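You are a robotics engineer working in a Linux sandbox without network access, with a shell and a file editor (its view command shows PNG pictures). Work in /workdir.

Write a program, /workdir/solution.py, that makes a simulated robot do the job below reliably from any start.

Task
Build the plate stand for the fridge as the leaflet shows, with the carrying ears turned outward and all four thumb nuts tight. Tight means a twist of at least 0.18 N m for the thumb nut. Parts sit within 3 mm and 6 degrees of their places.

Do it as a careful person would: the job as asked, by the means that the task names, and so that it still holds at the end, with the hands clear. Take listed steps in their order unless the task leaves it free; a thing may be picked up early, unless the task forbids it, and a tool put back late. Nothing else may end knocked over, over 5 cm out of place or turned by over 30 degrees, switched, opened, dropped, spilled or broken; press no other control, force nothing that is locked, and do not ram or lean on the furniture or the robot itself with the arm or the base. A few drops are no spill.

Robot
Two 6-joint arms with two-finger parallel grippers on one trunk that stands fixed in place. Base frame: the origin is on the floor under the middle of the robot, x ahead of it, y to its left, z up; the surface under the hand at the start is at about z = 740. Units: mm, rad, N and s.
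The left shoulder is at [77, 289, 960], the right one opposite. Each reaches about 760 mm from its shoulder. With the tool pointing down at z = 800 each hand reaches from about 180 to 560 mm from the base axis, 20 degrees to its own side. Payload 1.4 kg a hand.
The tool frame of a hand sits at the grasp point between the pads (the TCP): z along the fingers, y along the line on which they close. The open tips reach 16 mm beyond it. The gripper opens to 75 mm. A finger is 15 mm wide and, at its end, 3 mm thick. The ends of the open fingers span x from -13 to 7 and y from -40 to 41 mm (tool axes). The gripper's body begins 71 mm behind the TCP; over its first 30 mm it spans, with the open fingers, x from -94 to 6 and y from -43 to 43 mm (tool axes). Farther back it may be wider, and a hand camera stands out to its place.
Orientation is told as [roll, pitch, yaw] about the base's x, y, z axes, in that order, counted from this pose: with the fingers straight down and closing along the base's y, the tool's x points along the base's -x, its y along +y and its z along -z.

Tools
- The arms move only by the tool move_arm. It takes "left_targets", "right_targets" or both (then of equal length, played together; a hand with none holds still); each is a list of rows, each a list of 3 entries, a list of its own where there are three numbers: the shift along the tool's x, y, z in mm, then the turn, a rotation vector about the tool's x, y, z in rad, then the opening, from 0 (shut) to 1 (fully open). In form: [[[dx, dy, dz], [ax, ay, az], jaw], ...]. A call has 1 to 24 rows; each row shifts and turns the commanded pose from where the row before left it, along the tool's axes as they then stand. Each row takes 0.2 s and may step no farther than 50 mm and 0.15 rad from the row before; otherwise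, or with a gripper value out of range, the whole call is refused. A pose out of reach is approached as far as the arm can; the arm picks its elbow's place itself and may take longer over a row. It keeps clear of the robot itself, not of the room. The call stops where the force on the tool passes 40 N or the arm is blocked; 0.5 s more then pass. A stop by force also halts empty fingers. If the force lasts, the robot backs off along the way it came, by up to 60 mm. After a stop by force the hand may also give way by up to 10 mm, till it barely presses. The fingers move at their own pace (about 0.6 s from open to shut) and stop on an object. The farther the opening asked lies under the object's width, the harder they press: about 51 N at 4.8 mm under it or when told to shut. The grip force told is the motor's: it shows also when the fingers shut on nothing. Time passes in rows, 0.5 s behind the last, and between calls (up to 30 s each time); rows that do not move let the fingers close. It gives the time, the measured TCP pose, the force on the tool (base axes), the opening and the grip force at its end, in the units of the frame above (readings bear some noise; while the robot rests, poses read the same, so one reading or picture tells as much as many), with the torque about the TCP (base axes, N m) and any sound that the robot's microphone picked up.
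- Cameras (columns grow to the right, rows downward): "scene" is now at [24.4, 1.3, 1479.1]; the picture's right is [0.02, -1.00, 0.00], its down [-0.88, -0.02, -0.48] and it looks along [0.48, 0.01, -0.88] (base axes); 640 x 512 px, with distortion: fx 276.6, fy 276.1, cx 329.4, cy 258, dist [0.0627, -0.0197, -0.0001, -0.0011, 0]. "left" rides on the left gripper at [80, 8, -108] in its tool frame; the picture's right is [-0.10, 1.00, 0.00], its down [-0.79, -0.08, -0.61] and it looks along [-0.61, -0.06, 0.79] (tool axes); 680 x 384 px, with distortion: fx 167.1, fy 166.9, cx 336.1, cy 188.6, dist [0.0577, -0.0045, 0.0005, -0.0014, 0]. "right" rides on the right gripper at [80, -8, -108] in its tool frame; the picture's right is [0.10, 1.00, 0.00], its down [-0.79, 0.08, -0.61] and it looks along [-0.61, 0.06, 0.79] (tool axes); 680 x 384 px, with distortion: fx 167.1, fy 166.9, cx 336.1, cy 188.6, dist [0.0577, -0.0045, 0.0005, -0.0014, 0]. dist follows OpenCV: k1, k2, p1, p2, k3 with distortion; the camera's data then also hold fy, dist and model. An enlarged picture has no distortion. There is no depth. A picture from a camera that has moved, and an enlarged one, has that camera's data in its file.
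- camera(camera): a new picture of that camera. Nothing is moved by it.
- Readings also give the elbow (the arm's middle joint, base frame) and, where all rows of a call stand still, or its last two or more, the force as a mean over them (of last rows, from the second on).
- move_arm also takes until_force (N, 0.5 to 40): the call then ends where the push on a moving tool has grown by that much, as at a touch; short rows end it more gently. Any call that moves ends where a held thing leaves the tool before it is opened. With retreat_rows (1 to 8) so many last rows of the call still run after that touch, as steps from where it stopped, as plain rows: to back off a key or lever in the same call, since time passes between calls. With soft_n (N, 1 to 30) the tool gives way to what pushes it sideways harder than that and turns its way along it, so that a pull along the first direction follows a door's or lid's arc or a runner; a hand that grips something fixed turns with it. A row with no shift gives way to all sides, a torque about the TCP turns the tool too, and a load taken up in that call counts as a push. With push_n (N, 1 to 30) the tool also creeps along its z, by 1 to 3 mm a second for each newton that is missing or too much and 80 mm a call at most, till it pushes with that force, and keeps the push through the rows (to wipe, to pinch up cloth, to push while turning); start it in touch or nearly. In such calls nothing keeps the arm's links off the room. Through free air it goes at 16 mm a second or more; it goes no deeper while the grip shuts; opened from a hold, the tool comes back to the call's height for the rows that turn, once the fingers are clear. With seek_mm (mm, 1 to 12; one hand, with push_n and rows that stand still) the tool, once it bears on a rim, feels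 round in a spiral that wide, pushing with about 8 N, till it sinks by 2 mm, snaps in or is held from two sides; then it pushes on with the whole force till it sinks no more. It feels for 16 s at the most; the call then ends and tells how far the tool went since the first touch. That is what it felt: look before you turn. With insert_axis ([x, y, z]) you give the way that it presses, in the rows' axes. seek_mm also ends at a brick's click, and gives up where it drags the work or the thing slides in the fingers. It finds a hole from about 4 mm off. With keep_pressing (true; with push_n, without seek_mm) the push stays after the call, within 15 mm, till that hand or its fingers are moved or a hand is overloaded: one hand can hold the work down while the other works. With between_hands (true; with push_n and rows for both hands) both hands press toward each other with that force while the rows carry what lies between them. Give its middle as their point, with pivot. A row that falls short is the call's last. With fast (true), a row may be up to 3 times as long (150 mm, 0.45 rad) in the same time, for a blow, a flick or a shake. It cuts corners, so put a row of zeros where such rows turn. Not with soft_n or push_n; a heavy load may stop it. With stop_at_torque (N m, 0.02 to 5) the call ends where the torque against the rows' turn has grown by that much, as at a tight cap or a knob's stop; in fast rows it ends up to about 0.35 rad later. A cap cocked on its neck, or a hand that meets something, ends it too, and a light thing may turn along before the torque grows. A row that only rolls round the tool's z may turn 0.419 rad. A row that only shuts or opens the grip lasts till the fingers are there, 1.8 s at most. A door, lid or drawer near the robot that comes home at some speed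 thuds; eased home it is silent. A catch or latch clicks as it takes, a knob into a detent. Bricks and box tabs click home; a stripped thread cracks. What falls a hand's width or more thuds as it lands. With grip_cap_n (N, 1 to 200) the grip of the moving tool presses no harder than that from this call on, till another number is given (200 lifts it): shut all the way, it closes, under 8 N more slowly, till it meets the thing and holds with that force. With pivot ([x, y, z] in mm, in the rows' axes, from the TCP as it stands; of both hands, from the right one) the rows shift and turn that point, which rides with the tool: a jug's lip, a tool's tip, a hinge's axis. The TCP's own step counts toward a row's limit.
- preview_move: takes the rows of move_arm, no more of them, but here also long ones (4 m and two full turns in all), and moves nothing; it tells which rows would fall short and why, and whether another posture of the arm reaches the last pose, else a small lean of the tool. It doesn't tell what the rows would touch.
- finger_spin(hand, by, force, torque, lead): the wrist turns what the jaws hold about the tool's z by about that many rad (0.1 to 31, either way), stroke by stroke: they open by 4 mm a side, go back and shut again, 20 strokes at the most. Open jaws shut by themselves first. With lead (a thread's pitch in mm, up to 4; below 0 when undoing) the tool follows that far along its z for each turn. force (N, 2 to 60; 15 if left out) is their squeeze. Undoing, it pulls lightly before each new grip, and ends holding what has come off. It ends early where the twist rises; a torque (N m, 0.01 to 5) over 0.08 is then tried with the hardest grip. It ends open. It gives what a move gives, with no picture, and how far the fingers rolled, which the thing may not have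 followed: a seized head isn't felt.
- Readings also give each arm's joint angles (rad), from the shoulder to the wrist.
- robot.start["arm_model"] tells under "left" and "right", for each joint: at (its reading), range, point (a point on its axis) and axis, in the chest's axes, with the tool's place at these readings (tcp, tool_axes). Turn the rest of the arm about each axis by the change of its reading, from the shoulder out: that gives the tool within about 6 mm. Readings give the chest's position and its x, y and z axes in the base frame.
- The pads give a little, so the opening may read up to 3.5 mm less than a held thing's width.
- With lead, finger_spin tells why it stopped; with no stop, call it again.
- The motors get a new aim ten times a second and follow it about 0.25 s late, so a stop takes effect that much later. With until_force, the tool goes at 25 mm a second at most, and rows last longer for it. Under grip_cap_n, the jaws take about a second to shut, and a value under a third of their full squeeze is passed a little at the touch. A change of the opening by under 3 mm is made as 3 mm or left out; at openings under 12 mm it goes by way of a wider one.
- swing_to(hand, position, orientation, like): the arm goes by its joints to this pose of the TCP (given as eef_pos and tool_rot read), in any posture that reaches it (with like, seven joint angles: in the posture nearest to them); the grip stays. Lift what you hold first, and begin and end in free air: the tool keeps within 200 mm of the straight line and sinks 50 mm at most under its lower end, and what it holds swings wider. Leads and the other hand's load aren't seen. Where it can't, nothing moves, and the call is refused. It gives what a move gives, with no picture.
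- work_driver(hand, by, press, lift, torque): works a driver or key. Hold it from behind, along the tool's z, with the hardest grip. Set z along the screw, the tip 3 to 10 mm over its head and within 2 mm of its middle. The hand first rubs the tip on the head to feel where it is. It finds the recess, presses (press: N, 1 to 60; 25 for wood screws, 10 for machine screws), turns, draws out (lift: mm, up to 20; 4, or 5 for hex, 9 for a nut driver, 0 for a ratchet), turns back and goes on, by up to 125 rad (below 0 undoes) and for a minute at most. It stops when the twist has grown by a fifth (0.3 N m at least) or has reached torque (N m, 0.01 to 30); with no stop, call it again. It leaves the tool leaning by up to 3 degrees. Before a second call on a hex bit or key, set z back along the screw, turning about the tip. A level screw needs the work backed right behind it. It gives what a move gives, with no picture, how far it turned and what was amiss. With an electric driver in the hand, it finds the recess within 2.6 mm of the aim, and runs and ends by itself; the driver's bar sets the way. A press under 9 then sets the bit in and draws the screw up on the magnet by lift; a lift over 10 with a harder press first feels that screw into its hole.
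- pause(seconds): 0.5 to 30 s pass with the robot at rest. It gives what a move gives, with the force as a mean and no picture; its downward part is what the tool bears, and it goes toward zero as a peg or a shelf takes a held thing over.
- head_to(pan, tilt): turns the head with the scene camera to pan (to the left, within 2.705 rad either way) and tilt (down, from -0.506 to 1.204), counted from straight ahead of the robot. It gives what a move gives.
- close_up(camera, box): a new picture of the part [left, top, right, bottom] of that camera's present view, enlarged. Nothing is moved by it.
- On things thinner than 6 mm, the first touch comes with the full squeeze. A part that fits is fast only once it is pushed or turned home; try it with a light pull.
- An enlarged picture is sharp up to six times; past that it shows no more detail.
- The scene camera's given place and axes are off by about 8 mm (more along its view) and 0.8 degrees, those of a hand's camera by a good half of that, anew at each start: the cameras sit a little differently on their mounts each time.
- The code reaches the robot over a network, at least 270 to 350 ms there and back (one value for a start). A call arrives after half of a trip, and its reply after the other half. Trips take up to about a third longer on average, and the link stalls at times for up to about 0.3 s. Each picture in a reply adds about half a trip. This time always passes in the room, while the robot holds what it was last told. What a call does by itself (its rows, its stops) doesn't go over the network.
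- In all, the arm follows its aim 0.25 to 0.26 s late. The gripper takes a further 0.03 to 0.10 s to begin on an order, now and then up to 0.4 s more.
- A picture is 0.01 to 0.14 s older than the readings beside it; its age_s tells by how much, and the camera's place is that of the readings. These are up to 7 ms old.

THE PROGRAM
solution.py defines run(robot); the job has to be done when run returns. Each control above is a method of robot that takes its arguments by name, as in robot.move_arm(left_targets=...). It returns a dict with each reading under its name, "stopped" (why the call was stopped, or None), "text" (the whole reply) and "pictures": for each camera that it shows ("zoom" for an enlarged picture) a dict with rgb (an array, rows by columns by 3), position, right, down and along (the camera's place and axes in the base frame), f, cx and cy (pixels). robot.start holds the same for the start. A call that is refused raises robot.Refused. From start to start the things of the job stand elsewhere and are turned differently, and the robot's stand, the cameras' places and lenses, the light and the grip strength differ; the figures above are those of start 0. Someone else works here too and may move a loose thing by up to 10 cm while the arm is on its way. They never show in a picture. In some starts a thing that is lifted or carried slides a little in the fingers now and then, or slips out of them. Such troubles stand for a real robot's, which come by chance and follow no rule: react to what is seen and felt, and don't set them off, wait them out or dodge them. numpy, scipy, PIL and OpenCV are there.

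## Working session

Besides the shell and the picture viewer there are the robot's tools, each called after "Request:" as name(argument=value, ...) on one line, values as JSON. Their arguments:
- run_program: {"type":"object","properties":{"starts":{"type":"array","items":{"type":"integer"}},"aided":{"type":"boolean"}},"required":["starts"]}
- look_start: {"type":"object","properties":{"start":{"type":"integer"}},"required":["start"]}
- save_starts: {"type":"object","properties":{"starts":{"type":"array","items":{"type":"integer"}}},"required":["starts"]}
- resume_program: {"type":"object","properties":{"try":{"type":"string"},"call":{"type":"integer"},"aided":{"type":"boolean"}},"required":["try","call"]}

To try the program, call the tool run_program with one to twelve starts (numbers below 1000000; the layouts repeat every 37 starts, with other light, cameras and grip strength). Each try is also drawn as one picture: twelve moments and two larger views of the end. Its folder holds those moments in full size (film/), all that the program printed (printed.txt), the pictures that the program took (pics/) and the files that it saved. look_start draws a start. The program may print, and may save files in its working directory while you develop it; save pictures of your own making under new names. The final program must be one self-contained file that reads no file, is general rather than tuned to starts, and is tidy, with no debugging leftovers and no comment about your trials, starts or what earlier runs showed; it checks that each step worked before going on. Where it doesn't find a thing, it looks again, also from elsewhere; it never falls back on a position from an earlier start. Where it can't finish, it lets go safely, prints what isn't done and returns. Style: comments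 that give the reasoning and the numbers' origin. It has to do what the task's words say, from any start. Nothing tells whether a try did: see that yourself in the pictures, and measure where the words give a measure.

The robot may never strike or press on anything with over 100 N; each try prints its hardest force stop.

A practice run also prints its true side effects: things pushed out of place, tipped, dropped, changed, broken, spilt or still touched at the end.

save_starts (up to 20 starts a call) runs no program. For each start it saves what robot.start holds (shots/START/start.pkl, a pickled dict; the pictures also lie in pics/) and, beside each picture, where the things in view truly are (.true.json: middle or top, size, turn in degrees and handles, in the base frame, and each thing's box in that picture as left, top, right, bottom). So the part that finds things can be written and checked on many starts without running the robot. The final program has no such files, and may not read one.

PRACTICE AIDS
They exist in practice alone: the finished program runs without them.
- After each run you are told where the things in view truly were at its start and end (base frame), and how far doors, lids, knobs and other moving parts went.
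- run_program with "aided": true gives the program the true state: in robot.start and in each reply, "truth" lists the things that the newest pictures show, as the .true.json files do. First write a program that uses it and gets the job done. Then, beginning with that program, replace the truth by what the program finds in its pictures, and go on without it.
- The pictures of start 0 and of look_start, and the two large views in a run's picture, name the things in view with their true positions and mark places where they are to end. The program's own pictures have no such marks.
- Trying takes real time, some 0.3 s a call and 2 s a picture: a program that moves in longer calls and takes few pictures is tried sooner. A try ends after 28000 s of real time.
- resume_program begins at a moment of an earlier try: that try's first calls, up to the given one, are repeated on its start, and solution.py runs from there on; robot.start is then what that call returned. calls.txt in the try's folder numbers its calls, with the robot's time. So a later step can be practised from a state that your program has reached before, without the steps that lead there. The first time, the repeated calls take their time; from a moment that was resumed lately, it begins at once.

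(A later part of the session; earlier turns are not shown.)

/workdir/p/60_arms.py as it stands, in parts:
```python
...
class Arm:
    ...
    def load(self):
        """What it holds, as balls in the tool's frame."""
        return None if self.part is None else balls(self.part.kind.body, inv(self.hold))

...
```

```bash
cd /workdir; cat p/40_survey.py p/50_calibration.py
```

```text
# ------------------------------------------------------------------------------------ survey

MAT = 8.0  # thickness of the kit's mats, and again the height of the rails on them
CARD, LEAN = 330.0, 0.15  # the leaflet's height at most, and how much it leans back at least
LEVEL = (20, 20, 10, 0.03, 0.03, 0.1)  # how far off the stand may seem to a camera that is a little off


def lying(kind, height, rocking):
    """How far a resting part may be from its guess: `height` mm up or down, its ends `rocking` mm more."""
    return 15, 15, height, rocking / kind.size, rocking / kind.size, 0.1


class Part:
    def __init__(self, kind, X, good=1.0):
        self.kind, self.X, self.good = kind, X, good
        self.failed = []  # where the tool was in grips that came to nothing

    @property
    def centre(self):
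        return self.kind.centre(self.X)

    @property
    def thing(self):
        return self.kind.body, self.X


class Chart:
    """The table from above in 5 mm cells: its extent, the mats on it, and where the leaflet stands."""

    def __init__(self, view):
        self.x, self.y = np.arange(150, 900, 5.0), np.arange(-800, 850, 5.0)
        wood, white = (self.layer(view, view.colours[colour], TABLE) for colour in ("wood", "white"))
        rows = self.y[wood.sum(0) > 25]
        self.sides = rows.min(), rows.max()
        self.table = cv2.morphologyEx(wood, cv2.MORPH_OPEN, np.ones((5, 5)))
        cv2.fillConvexPoly(self.table, cv2.convexHull(cv2.findNonZero(self.table)), 1)
        self.table[self.x > 800] = 0
        # The leaflet is the one large white thing; the near edge of its outline is where it stands.
        white[:, (self.y < self.sides[0] + 40) | (self.y > self.sides[1] - 40)] = 0
        white[self.x < 450] = 0
        card = cv2.morphologyEx(cv2.morphologyEx(white, cv2.MORPH_CLOSE, np.ones((3, 3))), cv2.MORPH_OPEN, np.ones((2, 15)))
        _, labels, stats, _ = cv2.connectedComponentsWithStats(cv2.morphologyEx(card, cv2.MORPH_CLOSE, np.ones((9, 3))))
        self.leaflet = None
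        if len(stats) > 1 and stats[1:, 4].max() > 600:
            card = np.uint8(labels == 1 + stats[1:, 4].argmax())
            front = np.where(card.any(0), self.x[card.argmax(0)], np.inf)
            foot = np.flatnonzero(front < np.median(front[np.isfinite(front)]) + 40)
            line = cv2.fitLine(np.float32(np.column_stack([self.y[foot], front[foot]])), cv2.DIST_FAIR, 3, 0.01, 0.01)[:, 0]
            self.leaflet = np.array([(line[3] + (y - line[2]) * line[1] / line[0], y) for y in self.y[foot[[0, -1]]]])
            cv2.fillConvexPoly(card, cv2.convexHull(cv2.findNonZero(card)), 1)
            self.table &= 1 - cv2.dilate(card, np.ones((3, 7)))
        # The mats are the large blue-grey rectangles; parts on them cut them into strips.
        dark = self.layer(view, view.colours["grey"] - view.colours["steel"], TABLE + MAT) & self.table
        dark = cv2.morphologyEx(dark, cv2.MORPH_OPEN, np.ones((3, 3)))
        count, labels, stats, _ = cv2.connectedComponentsWithStats(cv2.morphologyEx(dark, cv2.MORPH_CLOSE, np.ones((15, 7))))
        self.mats = np.zeros_like(dark)
        for k in range(1, count):
            if stats[k, 4] > 500:
                corners = cv2.boxPoints(cv2.minAreaRect(cv2.findNonZero(dark * (labels == k))))
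                cv2.fillConvexPoly(self.mats, np.int32(np.round(corners)), 1)
        self.clutter = np.zeros_like(dark)

    def layer(self, view, image, height):
        u = view.pixels(np.dstack([*np.meshgrid(self.x, self.y, indexing="ij"), np.full((len(self.x), len(self.y)), height)]))
        return np.uint8(view.read(image, u) * view.inside(u) > 0.5)

    def find_clutter(self, view, things):
        """Marks edges on the mats that are none of the things: rails and pegs."""
        edges = norm(np.dstack(view.slopes), axis=2) > 3 * view.noise
        for body, X in things:
            edges &= ~view.silhouette(body, X, 4)
        edges = cv2.GaussianBlur(np.float32(edges), (0, 0), 2) * 2.5
        self.clutter = self.layer(view, edges, TABLE + 2 * MAT) & cv2.erode(self.mats, np.ones((5, 5)))

    def read(self, layer, points):
        i, j = (np.round((points[..., k] - axis[0]) / 5).astype(int) for k, axis in enumerate((self.x, self.y)))
        return (layer[i.clip(0, len(self.x) - 1), j.clip(0, len(self.y) - 1)] > 0) & (i >= 0)

    def height(self, points):
        return TABLE + MAT * self.read(self.mats, points)


def floor_under(chart, kind, X, stand):
    """The height on which a part's lowest point probably lies."""
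    x, y, _ = put(inv(stand), kind.centre(X))
    if abs(x) < 135 and abs(y) < 75:
        return TABLE + (BOSS_TOP if np.hypot(x, y) < 50 else BOARD_TOP)
    core = balls(kind.body, X)
    on_mat = chart.read(chart.mats, core[core[:, 2] - core[:, 3] < kind.bottom(X) + 5]).mean()
    # Bars and ears are laid out on rails, though an ear may have slipped off them.
    return TABLE + ramp(on_mat, 0.1, 0.6) * MAT * {BAR: 2, EAR: 1.6}.get(kind, 1)


def seed_map(view, colour, scale):
    """High where a part of that colour may be."""
    if colour != "steel":
        return view.colours[colour].copy()
    # A steel nut differs little from the mat, but it has edges that run every way.
    gx, gy = ((g / view.noise).clip(-5, 5) for g in view.slopes)
    xx, xy, yy = (cv2.GaussianBlur((a * b).sum(2), (0, 0), 8 * scale) for a, b in ((gx, gx), (gx, gy), (gy, gy)))
    weaker = (xx + yy) / 2 - np.hypot((xx - yy) / 2, xy)
    blobs = cv2.morphologyEx(view.colours["steel"], cv2.MORPH_OPEN, np.ones((int(9 * scale),) * 2))
    return ramp(np.sqrt(weaker.clip(0)), 1.0, 2.2) * cv2.GaussianBlur(blobs, (0, 0), 5 * scale)


def merit(view, kind, fit):
    """How surely a fit is a real part (0 to 1)."""
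    # An outline that is mostly hidden fits anywhere.
    share = fit.count / max(1, len(view.outline([(kind.body, fit.X)])[0]))
    good = fit.good * ramp(fit.colour, 0.4, 0.8) * ramp(share, 0.1, 0.6)
    if kind is NUT and good:
        # Gloss on the table and light from pine on the mat look like steel too, but they go on beyond the outline.
        pixel = view.scale(fit.X[:3, 3])
        round_it = view.silhouette(kind.body, fit.X, int(7 * pixel)) & ~view.silhouette(kind.body, fit.X, int(3 * pixel))
        good = min(1.0, 1.15 * good) * ramp(view.colours["steel"][round_it].mean(), 0.55, 0.2)
    return float(good)


# The order of the search, the usual ways to lie first: the colour that gives a part away, over
# what radius it is averaged (mm), its least peak, and the kinds with the rests that may show so.
SEEDS = (("green", 4, 0.5, ((RING, slice(None)), (BAR, slice(30)), (EAR, slice(36)), (EAR, slice(36, None)))),
         ("black", 5, 0.6, ((LONG, slice(1)), (LONG, slice(1, None)))),
         ("white", 4, 0.5, ((SHORT, slice(1)), (SHORT, slice(1, None)))),
         ("pine", 7, 0.3, ((BAR, slice(30, 60)), (BAR, slice(60, None)))),
         ("steel", 2, 0.3, ((NUT, slice(2)), (NUT, slice(2, None)))))
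SURE, SEEN, LIKELY = 0.72, 0.62, 0.5  # shares of an outline that lie on edges


def search(view, chart, stand, known, wanted):
    """The loose parts in a view, other than the things already known; `wanted` counts them by kind."""
    open_ = chart.read(chart.table, view.ground(np.dstack(np.meshgrid(*map(np.arange, view.size))), TABLE))
    scale = view.scale(view.ground(view.size / 2, TABLE))
    margin, known, found = 1 + int(2 * scale), list(known), []
    for body, X in known:
        open_ &= ~view.silhouette(body, X, margin)

    def lacking(kind):
        return sum(p.kind is kind and p.good > SURE for p in found) < wanted.get(kind, 0)

    for colour, radius, least, kinds in SEEDS:
        rest = seed_map(view, colour, scale) * open_
        for _ in range(16):
            _, height, _, seed = cv2.minMaxLoc(cv2.GaussianBlur(rest, (0, 0), radius * scale))
            if height < least or not any(lacking(kind) for kind, _ in kinds):
                break
            best = None
            for kind, which in kinds:
                if lacking(kind) and (best is None or best.good < SURE):
                    guesses = [kind.resting(R, np.zeros(2), TABLE + 6) for R in kind.rests[which]]
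                    guesses = [shift(*view.ground(seed, kind.centre(X)[2])[:2]) @ X for X in guesses]
                    fit = view.match(kind, guesses, 55 if colour == "green" and kind is BAR else kind.size,
                                     lying(kind, kind.size / 16, 2.5), known, seed=seed)
                    good = merit(view, kind, fit)
                    if view.silhouette(kind.body, fit.X, margin)[seed[::-1]] and good > (best.good if best else LIKELY):
                        best = Part(kind, fit.X, good)
            if best:
                covered = view.silhouette(*best.thing, margin)
                open_ &= ~covered
                rest[covered] = 0
                # One view can't tell near from high: slide it along the ray onto what it lies on.
                lift = floor_under(chart, best.kind, best.X, stand) - best.kind.bottom(best.X)
                best.X = shift(*(view.ground(view.pixels(best.centre), best.centre[2] + lift) - best.centre)) @ best.X
                best.X = view.fit([(best.kind.body, np.eye(4))], best.X, lying(best.kind, 2, 4),
                                  others=view.overlapping(known, best.centre, best.kind.size), widths=(3, 2, 2)).X
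                found.append(best)
                known.append(best.thing)
            cv2.circle(rest, seed, int(max(16, 4 * radius) * scale), 0, -1)
    found.sort(key=lambda p: -p.good)
    return [p for kind, count in wanted.items() for p in [p for p in found if p.kind is kind][:count]]


def find_stand(view, seated):
    """The stand, with the parts that are in it, anywhere in a view."""
    scale = view.scale(view.ground(view.size / 2, TABLE))
    peaks = cv2.GaussianBlur(view.colours["pine"], (0, 0), 50 * scale)
    best = None
    for _ in range(3):
        seed = cv2.minMaxLoc(peaks)[3]
        guesses = [shift(*view.ground(seed, TABLE + BOARD_TOP)[:2], TABLE) @ R for R in STAND.rests]
        if seated:
            guesses += [X @ turn(2, np.pi) for X in guesses]
        fit = view.match(STAND, guesses, 110, LEVEL, extra=seated)
        fit = view.fit([(STAND.body, np.eye(4)), *seated], fit.X, LEVEL, widths=(12, 10, 8, 6, 4, 3, 2, 2))
        if best is None or fit.good > best.good:
            best = fit
        if best.good > SURE:
            break
        cv2.circle(peaks, seed, int(120 * scale), 0, -1)
    return best


# ------------------------------------------------------------------------------- calibration

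class Calibration:
    """A Kalman filter for what the readings get wrong, and for where the stand is.

    The world is the frame in which the table is level at TABLE. Each picture of the stand ties
    one camera to it; the fingertips tie a hand's camera to its tool.
    """

    ARM = {"left": 0, "right": 18}  # each has 6 numbers for its foot, its joints and its camera's mount
    SCENE, STAND = slice(36, 42), slice(42, 45)
    # Spreads: as given for the cameras; the wrist's last joints are off by the most, 2 to 6 degrees.
    SPREAD = 2 * ([4] * 3 + [0.003] * 3 + [0.012, 0.012, 0.012, 0.03, 0.05, 0.05] + [4] * 3 + [0.008] * 3) \
        + [8] * 3 + [0.014] * 3 + [0] * 3
    PLAY = 0.002  # of a joint, unseen by its motor (rad)

    def __init__(self, mounts, head):
        self.mounts, self.head = mounts, head
        self.x, self.P = np.zeros(45), np.diag(np.square(self.SPREAD))

    def part(self, side, k, x=None):
        start = self.ARM[side] + 6 * k
        return (self.x if x is None else x)[start:start + 6]

    def foot(self, side, x=None):
        shoulder = shift(60, 300 * SIDES[side], 960)
        return shoulder @ twist(self.part(side, 0, x)) @ inv(shoulder)

    def tool(self, side, q, x=None):
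        return self.foot(side, x) @ forward(SIDES[side], q + self.part(side, 1, x))

    def camera(self, name, q=None, x=None):
        if name == "scene":
            return self.head @ twist((self.x if x is None else x)[self.SCENE])
        return self.tool(name, q, x) @ self.mounts[name] @ twist(self.part(name, 2, x))

    def stand(self, x=None):
        x, y, yaw = (self.x if x is None else x)[self.STAND]
        return shift(x, y, TABLE) @ turn(2, yaw)

    def move_stand(self, X, mm=200.0):
        """The stand is now thought to be at X, give or take so many mm."""
        self.x[self.STAND] = X[0, 3], X[1, 3], yaw_of(X)
        self.P[self.STAND, self.STAND] += np.diag(np.square([mm, mm, mm / 130]))

    def update(self, residual, noise, side=None):
        """Moves the estimate so that residual(x) gets small, unless that is unlikely (over 6 sigma)."""
        x = self.x
        for _ in range(2):
            r = residual(x)
            J = np.column_stack([(residual(x + 1e-5 * e) - r) / 1e-5 for e in np.eye(len(x))])
            joints = self.part(side, 1, J.T).T * self.PLAY if side else np.zeros((len(r), 1))
            S = J @ self.P @ J.T + noise + joints @ joints.T
            gain, miss = self.P @ J.T @ np.linalg.inv(S), r + J @ (self.x - x)
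            x = self.x - gain @ miss
        if miss @ np.linalg.solve(S, miss) > 36:
            return False
        self.x, self.P = x, self.P - gain @ S @ gain.T
        return True

    def saw_stand(self, name, q, camera, fit):
        """Takes in a fit of the stand that was made with the camera thought to be at `camera`."""
        def residual(x):
            return untwist(inv(fit.frame) @ camera @ inv(self.camera(name, q, x)) @ self.stand(x) @ inv(fit.X) @ fit.frame)

        # Neighbouring edge points share their errors, so a fit is worth about a fifth of what it claims.
        noise = np.linalg.inv(0.2 * fit.info + np.diag([1e-4] * 3 + [1] * 3)) + np.diag(np.square([0.3] * 3 + [0.001] * 3))
        if name == "scene":
            return self.update(residual, noise)
        start = self.ARM[name] + 6
        self.P[start:start + 6, start:start + 6] += np.eye(6) * 0.0005 ** 2  # the errors drift with the posture
        return self.update(residual, noise, name)

    def saw_fingertips(self, side, pictures, opening):
        """Finds the two open fingertips in pictures of the same box. They are dark in all of them."""
        view = View(pictures[0], self.mounts[side] @ twist(self.part(side, 2)), np.zeros(3))
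        light = cv2.GaussianBlur(np.max([p["rgb"].mean(2) / p["rgb"].mean() for p in pictures], axis=0), (0, 0), 0.7)
        grid = np.dstack(np.meshgrid(*map(np.arange, view.size)))
        for y in (1, -1):
            tip = np.array([7, y * (opening / 2 + 1), TIP])
            apex, root = view.pixels([tip, (-6, y * (opening / 2 + 4), -20)])
            window = norm(grid - apex, axis=2) < 12 * view.scale(tip)
            dark = window & (light < np.mean(np.percentile(light[window], [8, 70])))
            _, labels, stats, _ = cv2.connectedComponentsWithStats(np.uint8(dark))
            finger = grid[labels == 1 + stats[1:, 4].argmax()]
            ahead = finger @ unit(apex - root)
            seen = (finger[ahead > ahead.max() - 1.5].mean(0) + unit(apex - root) - view.c) / view.f

            def residual(x):
                local = put(inv(self.mounts[side] @ twist(self.part(side, 2, x))), tip)
                return local[:2] / local[2] - seen

            self.update(residual, np.eye(2) * 0.003 ** 2)


def find_stand_again(view, seated, X, others=()):
    """The stand near pose X, or failing that anywhere in a view."""
    group = [(STAND.body, np.eye(4)), *seated]
    fit = view.fit(group, X, (8, 8, 8, 0.03, 0.03, 0.03), others=others, widths=(10, 6, 4, 3, 2, 2))
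    if fit.good < SEEN:
        guesses = [X @ turn(2, yaw) for yaw in (0, 0.05, -0.05, 0.1, -0.1)]
        rough = view.match(STAND, guesses, 60, (30, 30, 20, 0.06, 0.06, 0.1), others, seated)
        rough = view.fit(group, rough.X, (30, 30, 20, 0.06, 0.06, 0.1), others=others, widths=(16, 12, 10, 8, 6, 4, 3, 2, 2))
        fit = max(fit, rough, key=lambda f: f.good)
    return fit
```

```bash
cd /workdir; cat p/60_arms.py p/70_planning.py
```

```text
# -------------------------------------------------------------------------------------- arms

FULL = 75.0  # the gripper's widest opening


class Trouble(Exception):
    """A step didn't work. The job looks at the table again and goes on from what it sees."""


def read_pose(state, side):
    T = shift(*state[side + "_eef_pos"])
    T[:3, :3] = Rotation.from_euler("xyz", state[side + "_tool_rot"]).as_matrix() @ DOWN[:3, :3]
    return T


def eased(count):
    """Shares of a way for rows that start and end gently."""
    steps = np.r_[0.5, np.ones(max(0, int(np.ceil(count - 1.2)))), 0.5, 0.2]
    return np.cumsum(steps) / steps.sum()


class Arm:
    """One arm. Its postures are true joint angles: the readings plus the calibration's offsets.

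    Friction lets a joint follow only when its command leads by some 10 mrad. So each command is
    set ahead by that lag, which is learnt, per joint and direction, from where moves end.
    """

    FRICTION = np.array([0.0055, 0.012, 0.012, 0.012, 0.010, 0.010])
    FINE = np.array([0.0005, 0.0005, 0.0005, 0.001, 0.001, 0.001])  # 0.2 mm at the tool

    def __init__(self, rig, side):
        self.rig, self.side, self.sign = rig, side, SIDES[side]
        self.lags = np.array([-self.FRICTION, self.FRICTION])
        self.rising = np.zeros(6, bool)
        self.aim, self.in_step = self.read, False  # the command, and whether it is exactly known
        self.jaw = FULL
        self.part = self.grip = self.hold = None  # what it holds, by which Grip, and the tool's pose in it

    @property
    def read(self):
        # The pose is told more finely than the joints.
        q = np.delete(self.rig.state[self.side + "_joint angles"], 2)
        fine = inverse(self.sign, read_pose(self.rig.state, self.side))
        return fine if (abs(fine - q) < 0.005).all() else q

    @property
    def offsets(self):
        return self.rig.cal.part(self.side, 1)

    @property
    def q(self):
        return self.read + self.offsets

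    @property
    def pose(self):
        return self.rig.cal.tool(self.side, self.read)

    @property
    def opening(self):
        return self.rig.state[self.side + "_opening"]

    @property
    def load(self):
        """What it holds, as balls in the tool's frame."""
        return None if self.part is None else balls(self.part.kind.body, inv(self.hold))

    def solve(self, T):
        return inverse(self.sign, inv(self.rig.cal.foot(self.side)) @ T)

    def slack(self, q):
        return slack(q - self.offsets)

    def frames(self, q):
        foot = self.rig.cal.foot(self.side)
        return [foot @ frame for frame in links(self.sign, q)]

    def line(self, T, step=15.0):
        """Postures that take the tool straight to T, at most `step` mm a row."""
        here = self.pose
        way = untwist(inv(here) @ T)
        path = self.solve(np.array([here @ twist(s * way) for s in eased(max(norm(way[:3]), 200 * norm(way[3:])) / step)]))
        if np.isnan(path).any():
            raise Trouble(f"the {self.side} hand's way is out of reach")
        return path

    def sweep(self, postures):
        """Rows through the postures by the joints, at most 40 mm or 0.13 rad each."""
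        path = []
        for a, b in zip([self.q, *postures], postures):
            T = forward(self.sign, a + np.linspace(0, 1, 9)[:, None] * (b - a))
            steps = np.array([untwist(step) for step in inv(T[:-1]) @ T[1:]])
            count = 8 * max(norm(steps[:, :3], axis=1).max() / 40, norm(steps[:, 3:], axis=1).max() / 0.13)
            path.extend(a + eased(count)[:, None] * (b - a))

    def commands(self, path):
        """Commands for a path, each joint ahead by its lag; and which joints they move."""
        out, at, moved = [self.aim], self.read, np.zeros(6, bool)
        for q in path - self.offsets:
            moving = abs(q - at) > self.FINE
            self.rising = np.where(moving, q > at, self.rising)
            at, moved = np.where(moving, q, at), moved | moving
            out.append(np.where(moving, q + self.lags[self.rising.astype(int), range(6)], out[-1]).clip(LOW, HIGH))
        return np.array(out), moved

    def learn(self, moved, gain):
        index = self.rising.astype(int), range(6)
        usual = np.where(self.rising, 1, -1) * self.FRICTION
        seen = np.clip(self.aim - self.read, usual - 0.015, usual + 0.015)
        self.lags[index] += gain * moved * (seen - self.lags[index])


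class Rig:
    """The robot: its arms, its cameras and their calibration."""

    def __init__(self, robot):
        self.robot, self.state = robot, dict(robot.start)
        self.lenses = robot.start["pictures"]
        self.cal = Calibration({side: inv(read_pose(self.state, side)) @ frame_of(self.lenses[side]) for side in SIDES}, None)
        self.whites = {name: table_colour(picture["rgb"]) for name, picture in self.lenses.items()}
        self.arms = [Arm(self, side) for side in SIDES]

    def other(self, arm):
        return self.arms[arm is self.arms[0]]

    def call(self, tool, **arguments):
        reply = getattr(self.robot, tool)(**arguments)
        self.state.update(reply)
        return reply

    def get_in_step(self, arm):
        """Rows count from the last command. Where that isn't known, one absolute move sets it."""
        if not arm.in_step:
            aim = arm.read
            T = forward(arm.sign, aim)
            try:
                self.call("swing_to", hand=arm.side, position=T[:3, 3].tolist(), like=np.insert(aim, 2, 0).tolist(),
                          orientation=Rotation.from_matrix((T @ DOWN)[:3, :3]).as_euler("xyz").tolist())
                arm.aim, arm.in_step = aim, True
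            except self.robot.Refused:
                pass  # the lags make up for it till the next try

    def send(self, commands, **options):
        """Plays joint commands {arm: (n, 6)}, the present one first, as rows of move_arm."""
        # Long steps are cut up, alike for both arms, to keep under 50 mm and 0.15 rad a row.
        pieces = 1
        for arm, c in commands.items():
            T = forward(arm.sign, c)
            steps = np.array([untwist(step) for step in inv(T[:-1]) @ T[1:]])
            pieces = np.maximum(pieces, np.maximum(norm(steps[:, :3], axis=1) / 47, norm(steps[:, 3:], axis=1) / 0.145))
        marks = np.r_[0, np.concatenate([i + np.arange(1, n + 1) / n for i, n in enumerate(np.ceil(pieces))])]
        commands = {arm: np.column_stack([np.interp(marks, range(len(c)), j) for j in c.T]) for arm, c in commands.items()}
        for first in range(0, len(marks) - 1, 24):
            for arm, c in commands.items():
                T = forward(arm.sign, c[first:first + 25])
                options[arm.side + "_targets"] = [[x[:3].tolist(), x[3:].tolist(), arm.jaw / FULL]
                                                  for x in map(untwist, inv(T[:-1]) @ T[1:])]
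                arm.aim = c[first:first + 25][-1]
            stopped = self.call("move_arm", **options)["stopped"]
            if stopped:
                for arm in commands:
                    arm.aim, arm.in_step = arm.read, False
                raise Trouble(f"a move was stopped: {stopped}")

    def follow(self, paths, learn=0.0):
        """Moves arms along paths {arm: postures} of equal length; `learn` is for moves in free air."""
        plans = {arm: arm.commands(path) for arm, path in paths.items()}
        self.send({arm: np.vstack([c, c[-1]]) for arm, (c, _) in plans.items()})
        for arm, (_, moved) in plans.items():
            arm.learn(moved, learn)

    def settle(self, arm, T, mm, tries=4):
        """Brings the tool to T by its readings, to within so many mm at the ends of what it holds."""
        ends = np.array([(x, 0, z) for x, z in ((0, 0), (0, 30), (50, 0), (-50, 0))] if arm.part is None
                        else put(inv(arm.hold), arm.part.kind.holes))
        for _ in range(tries):
            if norm(put(T, ends) - put(arm.pose, ends), axis=1).max() < mm:
                break
            self.follow({arm: arm.line(T)[-1:]}, learn=1.0)

    def set_jaws(self, openings):
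        for arm, opening in openings.items():
            arm.jaw = float(np.clip(opening, 0, FULL))
        self.send({arm: np.array([arm.aim] * 2) for arm in openings})

    def overview(self):
        """The table in three enlarged pictures of the head camera: x from 145 to 800, y to 700 either way."""
        lens = self.lenses["scene"]
        tiles = []
        for middle in (-0.56, 0, 0.56):
            box = lens["f"] * np.array([middle - 0.42, -0.27, middle + 0.42, 0.402]) + [lens["cx"], lens["cy"]] * 2
            tiles.append(self.call("close_up", camera="scene", box=box.tolist())["pictures"]["zoom"])
        if self.cal.head is None:
            self.cal.head = frame_of(tiles[0])
        return mosaic(tiles)

    def scene_view(self, picture):
        hands = [thing for arm in self.arms for thing in hand_at(arm.pose, arm.opening)]
        return View(picture, self.cal.camera("scene"), self.whites["scene"], [([PLATE], np.eye(4)), *hands])

    def snap(self, arm, box):
        return self.call("close_up", camera=arm.side, box=[float(edge) for edge in box])["pictures"]["zoom"]

    def hand_view(self, arm, picture):
        return View(picture, self.cal.camera(arm.side, arm.read), self.whites[arm.side], hand_at(arm.pose, arm.opening))

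    def look(self, arm, points, narrowest=150):
        """An enlarged view, from a hand's camera, of as many of the points as it can show."""
        lens = self.lenses[arm.side]
        size = np.array(lens["rgb"].shape[1::-1])
        local = put(inv(self.cal.camera(arm.side, arm.read)), points)
        flat = (local[:, :2] / np.maximum(local[:, 2:], 10)).clip(-1.05, 1.05)
        half = max(narrowest / 2, ((np.ptp(flat, axis=0) * lens["f"] / 2 + 8) * size[0] / size).max()) * size / size[0]
        middle = (flat.min(0) + flat.max(0)) / 2
        middle = middle * (1 + lens["dist"][0] * middle @ middle) * lens["f"] + [lens["cx"], lens["cy"]]
        half = np.minimum(half, size / 2)
        middle = middle.clip(half, size - half)
        return self.hand_view(arm, self.snap(arm, [*(middle - half), *(middle + half)]))


# ---------------------------------------------------------------------------------- planning

MARGIN = 16.0  # kept from everything on long moves: the arm trails by up to 1 cm, and things are known to 5 mm
SLACK = 0.03  # kept from the joints' ends, so that the commands can lead (rad)
BACK = 65.0  # a hand looks at a part from this far before it takes it
HAND_BOX = np.array([(-94, -70, -150), (104, 70, TIP)])


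def hand_points(opening, dense=False):
    """The hand's corners in the tool's frame, the fingers' first; if dense, points between them too."""
    groups = [put(Y, s.corners) for s in FINGER for Y in (shift(y=opening / 2), MIRROR @ shift(y=opening / 2))]
    groups += [s.corners for s in PALM]
    if dense:
        groups = [(a + b) / 2 for g in groups for a, b in itertools.combinations_with_replacement(g, 2)]
    return np.vstack(groups)


def hand_gap(points, opening):
    """How far points in the tool's frame are from the hand, at least."""
    beside = np.column_stack([points[:, 0], abs(points[:, 1]) - opening / 2, points[:, 2]])
    return np.min([(p @ s.planes[:, :3].T + s.planes[:, 3]).max(1)
                   for p, solids in ((beside, FINGER), (points, PALM)) for s in solids], axis=0)


def arm_balls(frames):
    """Balls (n, 8, 4) that cover forearm and wrist, sized from pictures of the arm."""
    elbow, pitch, wrist, tool = (frame[..., :3, 3] for frame in frames)
    centres = [elbow + s * (pitch - elbow) for s in (0, 0.25, 0.5, 0.75, 1)]
    centres += [(pitch + wrist) / 2, wrist, put(frames[2], [(-10, 0, 60)])[..., 0, :]]
    radii = np.broadcast_to([45, 45, 45, 45, 45, 45, 55, 42], tool.shape[:-1] + (8,))
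    return np.concatenate([np.stack(centres, -2), radii[..., None]], -1)


def row_of_balls(a, b):
    return np.insert(np.linspace(a, b, int(norm(np.subtract(a, b)) / 12)), 3, 4, axis=1)


class Room:
    """All that an arm has to keep clear of: the furniture, some things, and perhaps the other arm."""

    def __init__(self, chart, things, other=None):
        self.chart = chart
        small = [balls(*thing) for thing in things] + [row_of_balls((153, -420, 889), (153, 420, 889))]
        if chart.leaflet is not None:
            small += [row_of_balls((x, y, TABLE), (x + LEAN * CARD, y, TABLE + CARD)) for x, y in chart.leaflet]
        self.large = np.empty((0, 4))
        if other is not None:
            small.append(np.insert(put(other.pose, hand_points(other.opening, True)), 3, 4, axis=1))
            self.large = arm_balls(other.frames(other.q))
        self.small = np.vstack(small)
        self.tree = cKDTree(self.small[:, :3])

    def furniture_gap(self, points):
        """How far points are from the robot's plate, the leaflet and what stands beside the table."""
        x, y, z = np.moveaxis(points, -1, 0)
        low, high = self.chart.sides
        gap = np.maximum(PLATE.lo - points, points - PLATE.hi).max(-1)
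        # Beyond the table's sides there may be a wall, or someone else's things.
        gap = np.minimum(gap, np.minimum(y - low, high - y) + 15)
        if self.chart.leaflet is not None:
            (x0, y0), (x1, y1) = self.chart.leaflet
            before = x0 + (x1 - x0) * (y - y0) / (y1 - y0) + LEAN * (z - TABLE) - x
            gap = np.minimum(gap, np.max([before, y0 - y, y - y1, z - TABLE - CARD], axis=0))
        if len(self.large):
            gap = np.minimum(gap, (norm(points[..., None, :] - self.large[:, :3], axis=-1) - self.large[:, 3]).min(-1))
        return gap

    def ball_gap(self, rows):
        """How far balls (n, k, 4) keep from everything, for each n."""
        centres, radii = rows[..., :3], rows[..., 3]
        distance, nearest = self.tree.query(centres, k=3)
        gap = np.minimum((distance - self.small[nearest, 3]).min(-1), self.furniture_gap(centres))
        return (np.minimum(gap, centres[..., 2] - self.chart.height(centres)) - radii).min(-1)

    def clearance(self, arm, q, opening, load=None, dig=0.0):
        """How far the arm in postures q (n, 6) keeps from everything, up to 30 mm; -99 out of reach.

        The fingertips may come `dig` mm nearer to the floor than that.
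        """
        out = np.full(len(q), -99.0)
        valid = arm.slack(q) > SLACK
        if not valid.any():
            return out
        frames = arm.frames(q[valid])
        T, body, corners = frames[3], arm_balls(frames), hand_points(opening)
        points = put(T, corners)
        floor = points[..., 2] - self.chart.height(points) + dig * (corners[:, 2] > -11)
        gap = np.minimum(np.minimum(floor, self.furniture_gap(points)).min(1), self.ball_gap(body[:, 2:])).clip(None, 30)
        # With the wrist bent and rolled far, the camera comes to the hand's own forearm.
        camera = put(T, PALM[3].corners.mean(0, keepdims=True))
        gap[norm(camera - body[:, 3:5, :3], axis=2).min(1) < 72] = -99
        near = self.small[cKDTree(T[:, :3, 3]).query(self.small[:, :3])[0] < 210]
        local = put(inv(T), near[:, :3])
        n, m = np.nonzero(((local > HAND_BOX[0] - 35) & (local < HAND_BOX[1] + 35)).all(2) & (gap > -5)[:, None])
        np.minimum.at(gap, n, hand_gap(local[n, m], opening) - near[m, 3])
        if load is not None:
            rows = np.concatenate([put(T, load[:, :3]), np.broadcast_to(load[:, 3:], (len(T), len(load), 1))], -1)
            gap = np.minimum(gap, self.ball_gap(rows))
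        out[valid] = gap
        return out

    def route(self, arm, goal):
        """Postures that lead to the goal posture, by the shortest free way through some raised stops."""
        start, opening, load = arm.q, max(arm.opening, arm.jaw), arm.load
        ends = np.array([start, goal])
        poses = arm.frames(ends)[3]
        shoulder = np.array([60, 300 * arm.sign])
        nodes = [start, goal]
        for T in poses:
            outward = np.r_[unit(T[:2, 3] - shoulder), 0]
            for up, inward, pitch in itertools.product((35, 90, 150, 220), (0, 60, 140), (0, 0.5)):
                via = twist(np.r_[0, 0, 0, pitch * np.cross(outward, UP)]) @ T
                via[:3, 3] = T[:3, 3] + up * UP - inward * outward
                nodes.append(arm.solve(via))
        nodes += [np.r_[end[0], 0, 1.2, 0.5, np.pi / 2, roll] for end in ends for roll in (0, *ends[:, 5])]
        nodes = np.array(nodes)
        gaps = self.clearance(arm, nodes, opening, load)
        nodes = nodes[np.r_[True, True, gaps[2:] > MARGIN]]
        marks = put(poses, HAND_BOX * 0.5)

        def free(a, b):
            q = np.linspace(a, b, 3 + int(abs(a - b).max() / 0.025))[1:-1]
            # Next to its ends a way may be as tight as they are, as long as it widens.
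            gone = norm(put(arm.frames(q)[3], HAND_BOX * 0.5)[:, None] - marks, axis=-1).max(-1)
            needed = np.minimum(MARGIN, (gaps[:2].clip(-20) - 2 + 0.25 * gone).min(1))
            return (self.clearance(arm, q, opening, load) >= needed).all()

        cost = norm((nodes[:, None] - nodes) * [1, 1, 1, 0.6, 0.5, 0.3], axis=2) + 0.25
        checked = set()
        while True:
            distance, before = dijkstra(cost, indices=1, return_predecessors=True)
            if np.isinf(distance[0]):
                return None
            way = [0]
            while way[-1] != 1:
                way.append(before[way[-1]])
            for i, j in zip(way, way[1:]):
                if (i, j) not in checked and not free(nodes[i], nodes[j]):
                    cost[i, j] = cost[j, i] = np.inf
                    break
                checked.add((i, j))
            else:
                return nodes[way[1:]]

    def access(self, arm, T, width, spare=7.0):
        """What it costs to bring the hand, open by `spare` mm a side, to each of the tool poses T,
        and the poses from which to do it: straight back along the fingers, or straight up."""
        cost, before = np.full(len(T), np.inf), T.copy()
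        q, opening = arm.solve(T), width + 2 * spare
        gap = self.clearance(arm, q, opening, dig=9)
        index = np.flatnonzero(gap > 0)
        gap = np.minimum(gap[index], self.clearance(arm, q[index], width + spare / 2, dig=9) + 2)
        for extra, direction in ((0, -T[index, :3, 2]), (0.3, UP)):
            way = np.repeat(T[None, index], 4, 0)
            way[..., :3, 3] += np.array([0.15, 0.35, 0.65, 1])[:, None, None] * BACK * direction
            postures = arm.solve(way)
            gaps = self.clearance(arm, postures.reshape(-1, 6), opening, dig=9).reshape(4, -1)
            least = np.minimum(gap, np.minimum(gaps[:3].min(0), gaps[3] - 5))
            reach = np.minimum(arm.slack(postures[3]), arm.slack(q[index]))
            total = np.where(least > 0, extra + (np.maximum(8 - least, 0) / 3) ** 2 + 1.5 * ramp(reach, 0.25, 0) ** 2, np.inf)
            better = total < cost[index]
            cost[index[better]], before[index[better]] = total[better], way[3, better]
        return cost, before


class Choice:
    """For one arm and each grip of a kind: the least cost, and the tool's poses that go with it."""

    def __init__(self, cost, **poses):
        """The arguments have a first axis of alternatives; the best of them is kept."""
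        best, grips = cost.argmin(0), np.arange(cost.shape[1])
        self.cost = cost[best, grips]
        self.poses = {name: value[best, grips] for name, value in poses.items()}

    def __getitem__(self, g):
        return {name: value[g] for name, value in self.poses.items()}


def takes(room, arm, part, wanted=None):
    """How an arm can take a resting part, or let go of one that it has put there."""
    kind = part.kind
    X = np.repeat((part.X @ kind.same)[:, None], len(kind.grips), 1)
    T = X @ np.array([grip.pose for grip in kind.grips])
    cost, before = np.full(T.shape[:2], np.inf), T.copy()
    lifted = arm.slack(arm.solve(shift(z=25) @ T)) > SLACK
    for width in {grip.width for grip in kind.grips}:
        which = lifted & (T[..., 2, 2] < 0.1) & [grip.width == width for grip in kind.grips] & (True if wanted is None else wanted)
        cost[which], before[which] = room.access(arm, T[which], width)
    # Rails and pegs on the mats show as clutter; a fingertip shouldn't land on any.
    for g, grip in enumerate(kind.grips):
        tips = put(T[:, g], [(x, y * (grip.width / 2 + d), TIP) for x in (-6, 6) for y in (1, -1) for d in (2, 9)])
        cost[:, g] += grip.cost + 3 * (room.chart.read(room.chart.clutter, tips) & (tips[..., 2] < TABLE + 2 * MAT)).mean(1)
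    for failed in part.failed:
        cost += 4 * ramp(norm(put(T, HAND_BOX) - put(failed, HAND_BOX), axis=-1).max(-1), 60, 10)
    return Choice(cost, part=X, tool=T, before=before)


def fits(room, arm, kind, stand, place, wanted=None):
    """How an arm can bring a part to its place in the stand. `room` has the stand in it.

    Besides the poses it tells how high over its place the part is clear of all, and from what
    height it has to slide down the rod by itself because the hand can go no lower.
    """
    upright = kind.same[kind.same[:, 2, 2] > 0]
    X = np.repeat((stand @ place @ upright)[:, None], len(kind.grips), 1)
    T = X @ np.array([grip.pose for grip in kind.grips])
    cost, before, (clear, drop) = np.full(T.shape[:2], np.inf), T.copy(), np.zeros((2, *T.shape[:2]))
    top = ROD_TOP - place[2, 3]
    lifts = np.r_[np.arange(0, top, 12), top + 10, top + MARGIN + 6]
    for g, grip in enumerate(kind.grips):
        if not grip.final or (wanted is not None and not wanted[g]):
            continue
        way = np.array([shift(z=lift) for lift in lifts])[:, None] @ T[:, g]
        q = arm.solve(way)
        reach = arm.slack(q)
        turns = np.flatnonzero(reach[-1 if kind is not RING else len(lifts) // 2] > SLACK)
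        if kind is NUT:  # the wrist has to roll a quarter turn on from there
            rolled = [arm.slack(arm.solve(T[turns, g] @ turn(2, roll))) for roll in (0.5, 1.0, 1.6)]
            turns = turns[np.min(rolled, axis=0) > SLACK]
        if not len(turns):
            continue
        gaps = room.clearance(arm, q[:, turns].reshape(-1, 6), grip.width + 8).reshape(len(lifts), -1)
        for k, s in enumerate(turns):
            free = np.flatnonzero(gaps[:, k] > -99)
            high = free[-1] if len(free) else 0
            blocked = np.flatnonzero(gaps[:high + 1, k] < (0.5 if kind in (RING, NUT, EAR) else 3))
            low = blocked[-1] + 1 if len(blocked) else 0
            # Only a sleeve may slide, once it is well on its rod, and less far than would make it thud.
            if low == 0 or (kind in (SHORT, LONG) and low <= high and lifts[low] <= min(top - 25, 75)):
                clear[s, g], drop[s, g] = lifts[high], lifts[low]
                cost[s, g] = (lifts[low] / 60) ** 2 + 2 * ramp(reach[low:high + 1, s].min(), 0.25, 0) ** 2 \
                    + (max(8 - gaps[low + 1:high + 1, k].min(initial=8), 0) / 3) ** 2
        possible = np.flatnonzero(np.isfinite(cost[:, g]))
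        T[possible, g, 2, 3] += drop[possible, g]
        leave, before[possible, g] = room.access(arm, T[possible, g], grip.width, spare=4)
        cost[possible, g] += 0.3 * leave
    return Choice(cost, part=X, tool=T, before=before, clear=clear, drop=drop)
```

```bash
cd /workdir; cat dev.py data.py t_survey.py t_cal.py sv.sh; cat src/m0.py; ls tmp | head -100; ls runs
```

```text
import glob,time,pickle,sys
for _f in sorted(glob.glob('/workdir/p/[1-9]*.py')): exec(compile(open(_f).read(),_f,'exec'))
from data import *
np.set_printoptions(precision=2,suppress=True,linewidth=170)
def draw(v,things,im=None,col=(0,255,0),others=(),k=1):
    if im is None: im=cv2.resize(v.rgb,None,fx=k,fy=k,interpolation=cv2.INTER_CUBIC)[...,::-1].copy()
    for u in v.outline(things,others,gap=3)[1]: cv2.circle(im,tuple(np.round((u+.5)*k-.5).astype(int)),0 if k==1 else 1,col,-1)
    return im
def grid(ims,cols,f,scale=1):
    h=max(i.shape[0] for i in ims);w=max(i.shape[1] for i in ims); M=np.zeros((h*((len(ims)+cols-1)//cols),w*cols,3),np.uint8)
    for n,i in enumerate(ims): M[n//cols*h:n//cols*h+i.shape[0],n%cols*w:n%cols*w+i.shape[1]]=i
    cv2.imwrite(f,M if scale==1 else cv2.resize(M,None,fx=scale,fy=scale,interpolation=cv2.INTER_AREA))
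import json,glob,pickle,numpy as np
from PIL import Image
def loadpic(f):
    j={k:(np.array(v) if isinstance(v,list) else v) for k,v in json.load(open(f[:-4]+'.json')).items()}; j['rgb']=np.array(Image.open(f).convert('RGB')); return j
def tiles(s): return [loadpic(f) for f in sorted(glob.glob(f'/workdir/runs/00{4 if s<10 else 8}_start{s}/pics/*zoom.png'))]
def truth(s):
    seen=[]
    T=[t for c in ['scene','left','right'] for t in json.load(open(f'/workdir/shots/{s}/pics/000_{c}.true.json'))['things']]
    if s>=10: T+=pickle.load(open(f'/workdir/runs/008_start{s}/log.pkl','rb'))['truth']
    for t in T:
        if not any(u['name']==t['name'] and np.linalg.norm(np.array(u['centre'])-t['centre'])<5 for u in seen): seen.append(t)
    return seen
exec(open('/workdir/dev.py').read())
NAMES={'plate ring':RING,'plate bar':BAR,'carrying ear':EAR,'short sleeve':SHORT,'long sleeve':LONG,'thumb nut':NUT}
out={}
for s in map(int,sys.argv[1:]):
    t0=time.time(); P=mosaic(tiles(s)); white=table_colour(P['rgb']); tr=truth(s)
    v=View(P,frame_of(P),white); f=find_stand(v,[])
    t=[t for t in tr if t['name']=='plate stand base'][0]; B=shift(*t['centre'][:2],TABLE)@turn(2,np.radians(t['yaw']))
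    if angle_between(B,f.X)>1.5: B=B@turn(2,np.pi)
    C=B@inv(f.X); v=View(P,C@frame_of(P),white,[([PLATE],np.eye(4))]); t1=time.time()
    chart=Chart(v); parts=search(v,chart,B,[(STAND.body,B)],KIT)
    chart.find_clutter(v,[(STAND.body,B)]+[p.thing for p in parts]); cv2.imwrite(f'tmp/ch{s}.png',np.uint8(np.dstack([chart.table*90,chart.mats*120,chart.clutter*255]))[::-1,::-1])
    print(s,'stand %.2f'%f.good,'t %.1f %.1f'%(t1-t0,time.time()-t1),chart.sides,None if chart.leaflet is None else chart.leaflet.round().ravel())
    for n,k in NAMES.items():
        mine=[p for p in parts if p.kind is k]; T=[t for t in tr if t['name']==n]; txt=''; bad=len(mine)!=KIT[k]
        for p in mine:
            d=[p.centre-t['centre'] for t in T]; d=min(d,key=norm) if d else np.ones(3)*99
            txt+=' | %.2f T%d '%(p.good,np.degrees(tilt_of(p.X)))+('%.0f,%.0f,%.0f'%tuple(d) if norm(d)<25 else '@%.0f,%.0f'%tuple(p.centre[:2]))
            bad|=p.good<SURE or 6<norm(d)<25
        if bad: print('  ','!!' if len(mine)!=KIT[k] else '  ',k.name[:5],txt)
    cv2.imwrite(f'tmp/sv{s}.png',draw(v,[(STAND.body,B)]+[p.thing for p in parts],col=(0,0,255)))
    pickle.dump((B,[(p.kind.name,p.X,p.good) for p in parts],chart.__dict__),open(f'tmp/sv{s}.pkl','wb'))
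exec(open('/workdir/dev.py').read())
def pose(last,side):
    T=shift(*last[side+'_eef_pos']); T[:3,:3]=Rotation.from_euler('xyz',last[side+'_tool_rot']).as_matrix()@DOWN[:3,:3]; return T
for st in (0,9,37):
    L=pickle.load(open(f'runs/005_start{st}/log.pkl','rb'))
    mounts={s:next(inv(pose(l[1],s))@frame_of(l[2]) for l in L if l[0]==s) for s in SIDES}
    sc=L[0][2]; cal=Calibration(mounts,frame_of(sc)); v=View(sc,cal.camera('scene'),table_colour(sc['rgb']))
    t=[t for t in truth(st%37) if t['name']=='plate stand base'][0]; B=shift(*t['centre'][:2],TABLE)@turn(2,np.radians(t['yaw']))
    f=find_stand_again(v,[],B); cal.move_stand(f.X); print('start',st,f.good,cal.saw_stand('scene',None,v.camera,f))
    for side in SIDES:
        white=table_colour(loadpic(f'runs/005_start{st}/pics/000_{side}.png')['rgb']); n=0
        for l in L:
            if l[0]==side:
                T=pose(l[1],side); q=inverse(SIDES[side],T); o=l[1][side+'_opening']
                v=View(l[2],cal.camera(side,q),white,hand_at(cal.tool(side,q),o)); t0=time.time()
                f=find_stand_again(v,[],cal.stand()); tcp=cal.tool(side,q)[:3,3]
                D=cal.stand()@inv(f.X); ok=cal.saw_stand(side,q,v.camera,f) if n<4 else None
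                if n<12: print(side,n,'%.2f'%f.good,f.count,put(D,tcp)-tcp,np.degrees(untwist(D)[3:]),ok,'%.1f'%(time.time()-t0))
                n+=1
                if n==4:
                    J=[l for l in L if l[0]==side+'jaw']; print('mount',cal.part(side,2))
                    for l in J[:3]: cal.saw_fingertips(side,[l[2]],l[1][side+'_opening']); print('mount',cal.part(side,2))
    print(cal.x[:36].reshape(6,6)*[1,1,1,57,57,57],cal.stand()[:2,3]-B[:2,3])
export OMP_NUM_THREADS=1; (python3 t_survey.py $(seq 0 9) > tmp/a.txt 2>&1 & python3 t_survey.py $(seq 10 19) > tmp/b.txt 2>&1; wait); cat tmp/a.txt tmp/b.txt | sed 's/np.float64//g'
class Bot:
    def __init__(s,robot):
        s.r=robot; s.last=dict(robot.start); s.jaw={'left':1.,'right':1.}
        s.log=[]
    def take(s,r):
        s.last.update({k:v for k,v in r.items() if k!='pictures'}); return r
    def pose(s,side): return np.array(s.last[side+'_eef_pos']),rpy(s.last[side+'_tool_rot'])
    def q(s,side): return np.array(s.last[side+'_joint angles'])[[0,1,3,4,5,6]]
    def rows(s,side,poses,jaw=None):
        p,R=s.pose(side); out=[]
        if jaw is not None: s.jaw[side]=jaw
        for p2,R2 in poses:
            out.append([list(map(float,R.T@(p2-p))),list(map(float,logR(R.T@R2))),float(s.jaw[side])]); p,R=p2,R2
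        return out
    def line(s,side,p2,R2,step=40,astep=0.12):
        p,R=s.pose(side); w=logR(R.T@R2)
        n=int(max(1,np.ceil(np.linalg.norm(p2-p)/step),np.ceil(np.linalg.norm(w)/astep)))
        return [(p+(p2-p)*k/n,R@rotv(w*k/n)) for k in range(1,n+1)]
    def jline(s,side,q2,step=40,astep=0.12):
        q=s.q(side)
        for n in range(1,200):
            P=[fk(side,q+(q2-q)*k/n) for k in range(n+1)]
            if all(np.linalg.norm(b[0]-a[0])<step and np.linalg.norm(logR(a[1].T@b[1]))<astep for a,b in zip(P,P[1:])): return P[1:]
    def play(s,side,rows,**kw):
        for i in range(0,len(rows),24):
            r=s.take(s.r.move_arm(**{side+'_targets':rows[i:i+24]},**kw))
            if r['stopped']: print('STOP',r['stopped']); break
        return r
    def go(s,side,p,R,jaw=None,joint=False,**kw):
        p=np.array(p,float)
        poses=s.jline(side,ik(side,p,R)) if joint else s.line(side,p,R)
        return s.play(side,s.rows(side,poses,jaw),**kw)
    def pic(s,cam):
        p=s.r.camera(camera=cam)['pictures'][cam]; s.base=p; return p
    def zoom(s,cam,box):
        return s.r.close_up(camera=cam,box=[float(b) for b in box])['pictures']['zoom']
def proj(c,P):
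    P=np.atleast_2d(P)-c['position']; z=P@c['along']; x=P@c['right']/z; y=P@c['down']/z
    if 'dist' in c:
        k1,k2,p1,p2,k3=c['dist']; r=x*x+y*y; g=1+r*(k1+r*(k2+r*k3))
        x,y=x*g+2*p1*x*y+p2*(r+2*x*x),y*g+p1*(r+2*y*y)+2*p2*x*y
    return np.stack([c['cx']+c['f']*x,c['cy']+c.get('fy',c['f'])*y],1)
def park(b):
    for side in SG:
        p,R=b.pose(side)
        b.go(side,p+[30,0,50],Ry(-0.4)@R)
        b.go(side,[330,400*SG[side],1170],Rz(0.3*SG[side])@Ry(-1.1)@DOWN,joint=True)
def camtool(start,side):
    c=start['pictures'][side]; p=np.array(start[side+'_eef_pos']);R=rpy(start[side+'_tool_rot'])
    return {**{k:c[k] for k in('f','fy','cx','cy','dist')},'position':R.T@(c['position']-p),**{k:R.T@c[k] for k in('right','down','along')}}
def camat(ct,p,R):
    return {**ct,'position':p+R@ct['position'],**{k:R@ct[k] for k in('right','down','along')}}
def boxfor(c,P,size,pad=6):
    u=proj(c,P); lo=np.maximum(u.min(0)-pad,0); hi=np.minimum(u.max(0)+pad,size)
    return [lo[0],lo[1],hi[0],hi[1]]
a.png
a.txt
b.png
b.txt
c.png
cal.pkl
ch0.png
ch1.png
ch10.png
ch11.png
ch12.png
ch13.png
ch14.png
ch15.png
ch16.png
ch17.png
ch18.png
ch19.png
ch2.png
ch3.png
ch4.png
ch5.png
ch6.png
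ch7.png
ch8.png
ch9.png
m.png
nuts.png
sv0.pkl
sv0.png
sv1.pkl
sv1.png
sv10.pkl
sv10.png
sv11.pkl
sv11.png
sv12.pkl
sv12.png
sv13.pkl
sv13.png
sv14.pkl
sv14.png
sv15.pkl
sv15.png
sv16.pkl
sv16.png
sv17.pkl
sv17.png
sv18.pkl
sv18.png
sv19.pkl
sv19.png
sv2.pkl
sv2.png
sv3.pkl
sv3.png
sv4.pkl
sv4.png
sv5.pkl
sv5.png
sv6.pkl
sv6.png
sv7.pkl
sv7.png
sv8.pkl
sv8.png
sv9.pkl
sv9.png
002_start1
003_start0
004_start0
004_start1
004_start2
004_start3
004_start4
004_start5
004_start6
004_start7
004_start8
004_start9
005_start0
005_start37
005_start9
006_start0
006_start111
006_start37
006_start74
007_start148
007_start185
007_start222
007_start259
008_start10
008_start11
008_start12
008_start13
008_start14
008_start15
008_start16
008_start17
008_start18
008_start19
008_start296
```

View /workdir/start0/pics/000_scene.png

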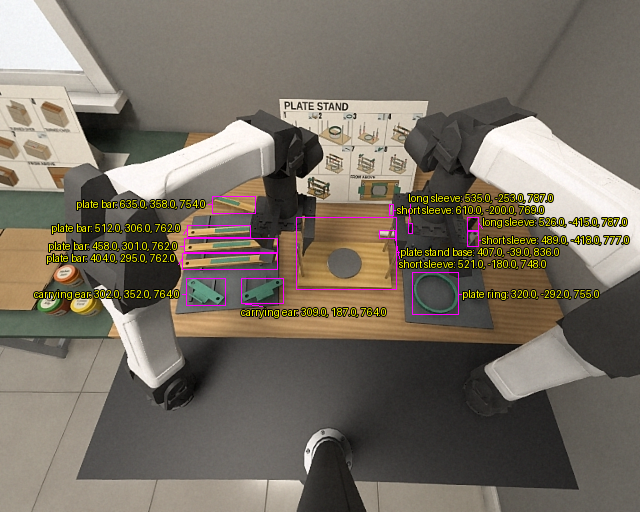

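```bash
cd /workdir; cat mont.py; python3 mont.py tmp/m.png 2 0.62 tmp/sv0.png tmp/sv1.png tmp/sv2.png tmp/sv3.png tmp/sv4.png tmp/sv5.png tmp/sv6.png tmp/sv7.png tmp/sv8.png tmp/sv9.png; python3 - <<'E'
import pickle,numpy as np
np.set_printoptions(precision=0,suppress=True,linewidth=200)
for s in range(20):
    B,parts,ch=pickle.load(open(f'tmp/sv{s}.pkl','rb'))
    print(s,'base',B[:2,3],round(np.degrees(np.arctan2(B[1,0],B[0,0]))),'front',ch['x'][np.flatnonzero(ch['table'].any(1))[0]],'leaf',None if ch['leaflet'] is None else ch['leaflet'].ravel())
E
```

```text
import sys
from PIL import Image
def mont(files,out,cols=2,scale=1.0):
    ims=[Image.open(f).convert('RGB') for f in files]
    ims=[i.resize((int(i.width*scale),int(i.height*scale)),Image.LANCZOS) for i in ims]
    w=max(i.width for i in ims);h=max(i.height for i in ims)
    rows=(len(ims)+cols-1)//cols
    M=Image.new('RGB',(w*cols,h*rows))
    for k,i in enumerate(ims): M.paste(i,((k%cols)*w,(k//cols)*h))
    M.save(out)
if __name__=='__main__':
    mont(sys.argv[4:],sys.argv[1],int(sys.argv[2]),float(sys.argv[3]))
0 base [407. -39.] 90 front 195.0 leaf [ 660. -265.  660.  160.]
1 base [445. -89.] 15 front 230.0 leaf [ 710. -230.  710.  200.]
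2 base [444. 104.] 14 front 185.0 leaf [644. -80. 647. 345.]
3 base [437. -23.] 155 front 210.0 leaf [ 675. -265.  651.  160.]
4 base [463. -53.] 155 front 195.0 leaf [ 648. -305.  676.  120.]
5 base [371. -28.] 174 front 190.0 leaf [ 688. -275.  628.  190.]
6 base [449. 116.] 64 front 195.0 leaf [670. 100. 631. 440.]
7 base [490. -63.] 167 front 235.0 leaf [ 725. -355.  690.   70.]
8 base [409.  44.] 3 front 195.0 leaf [675. -55. 637. 275.]
9 base [410. -39.] 92 front 175.0 leaf [ 596. -210.  627.  215.]
10 base [426. -54.] 16 front 200.0 leaf [653. -70. 623. 215.]
11 base [346. 106.] 14 front 180.0 leaf [583. -20. 604. 410.]
12 base [426.  50.] 4 front 185.0 leaf [ 666. -120.  659.  315.]
13 base [441.  54.] 162 front 230.0 leaf [ 705. -135.  705.  295.]
14 base [411. -61.] 23 front 195.0 leaf [ 611. -225.  597.  210.]
15 base [325.  78.] 78 front 220.0 leaf [ 605. -150.  612.  305.]
16 base [318. -44.] 2 front 200.0 leaf [ 610. -235.  588.  195.]
17 base [414.  71.] 170 front 190.0 leaf [ 625. -190.  632.  245.]
18 base [424.  77.] 133 front 210.0 leaf [ 622. -180.  598.  250.]
19 base [324. 112.] 3 front 175.0 leaf [ 557. -140.  576.  290.]
```

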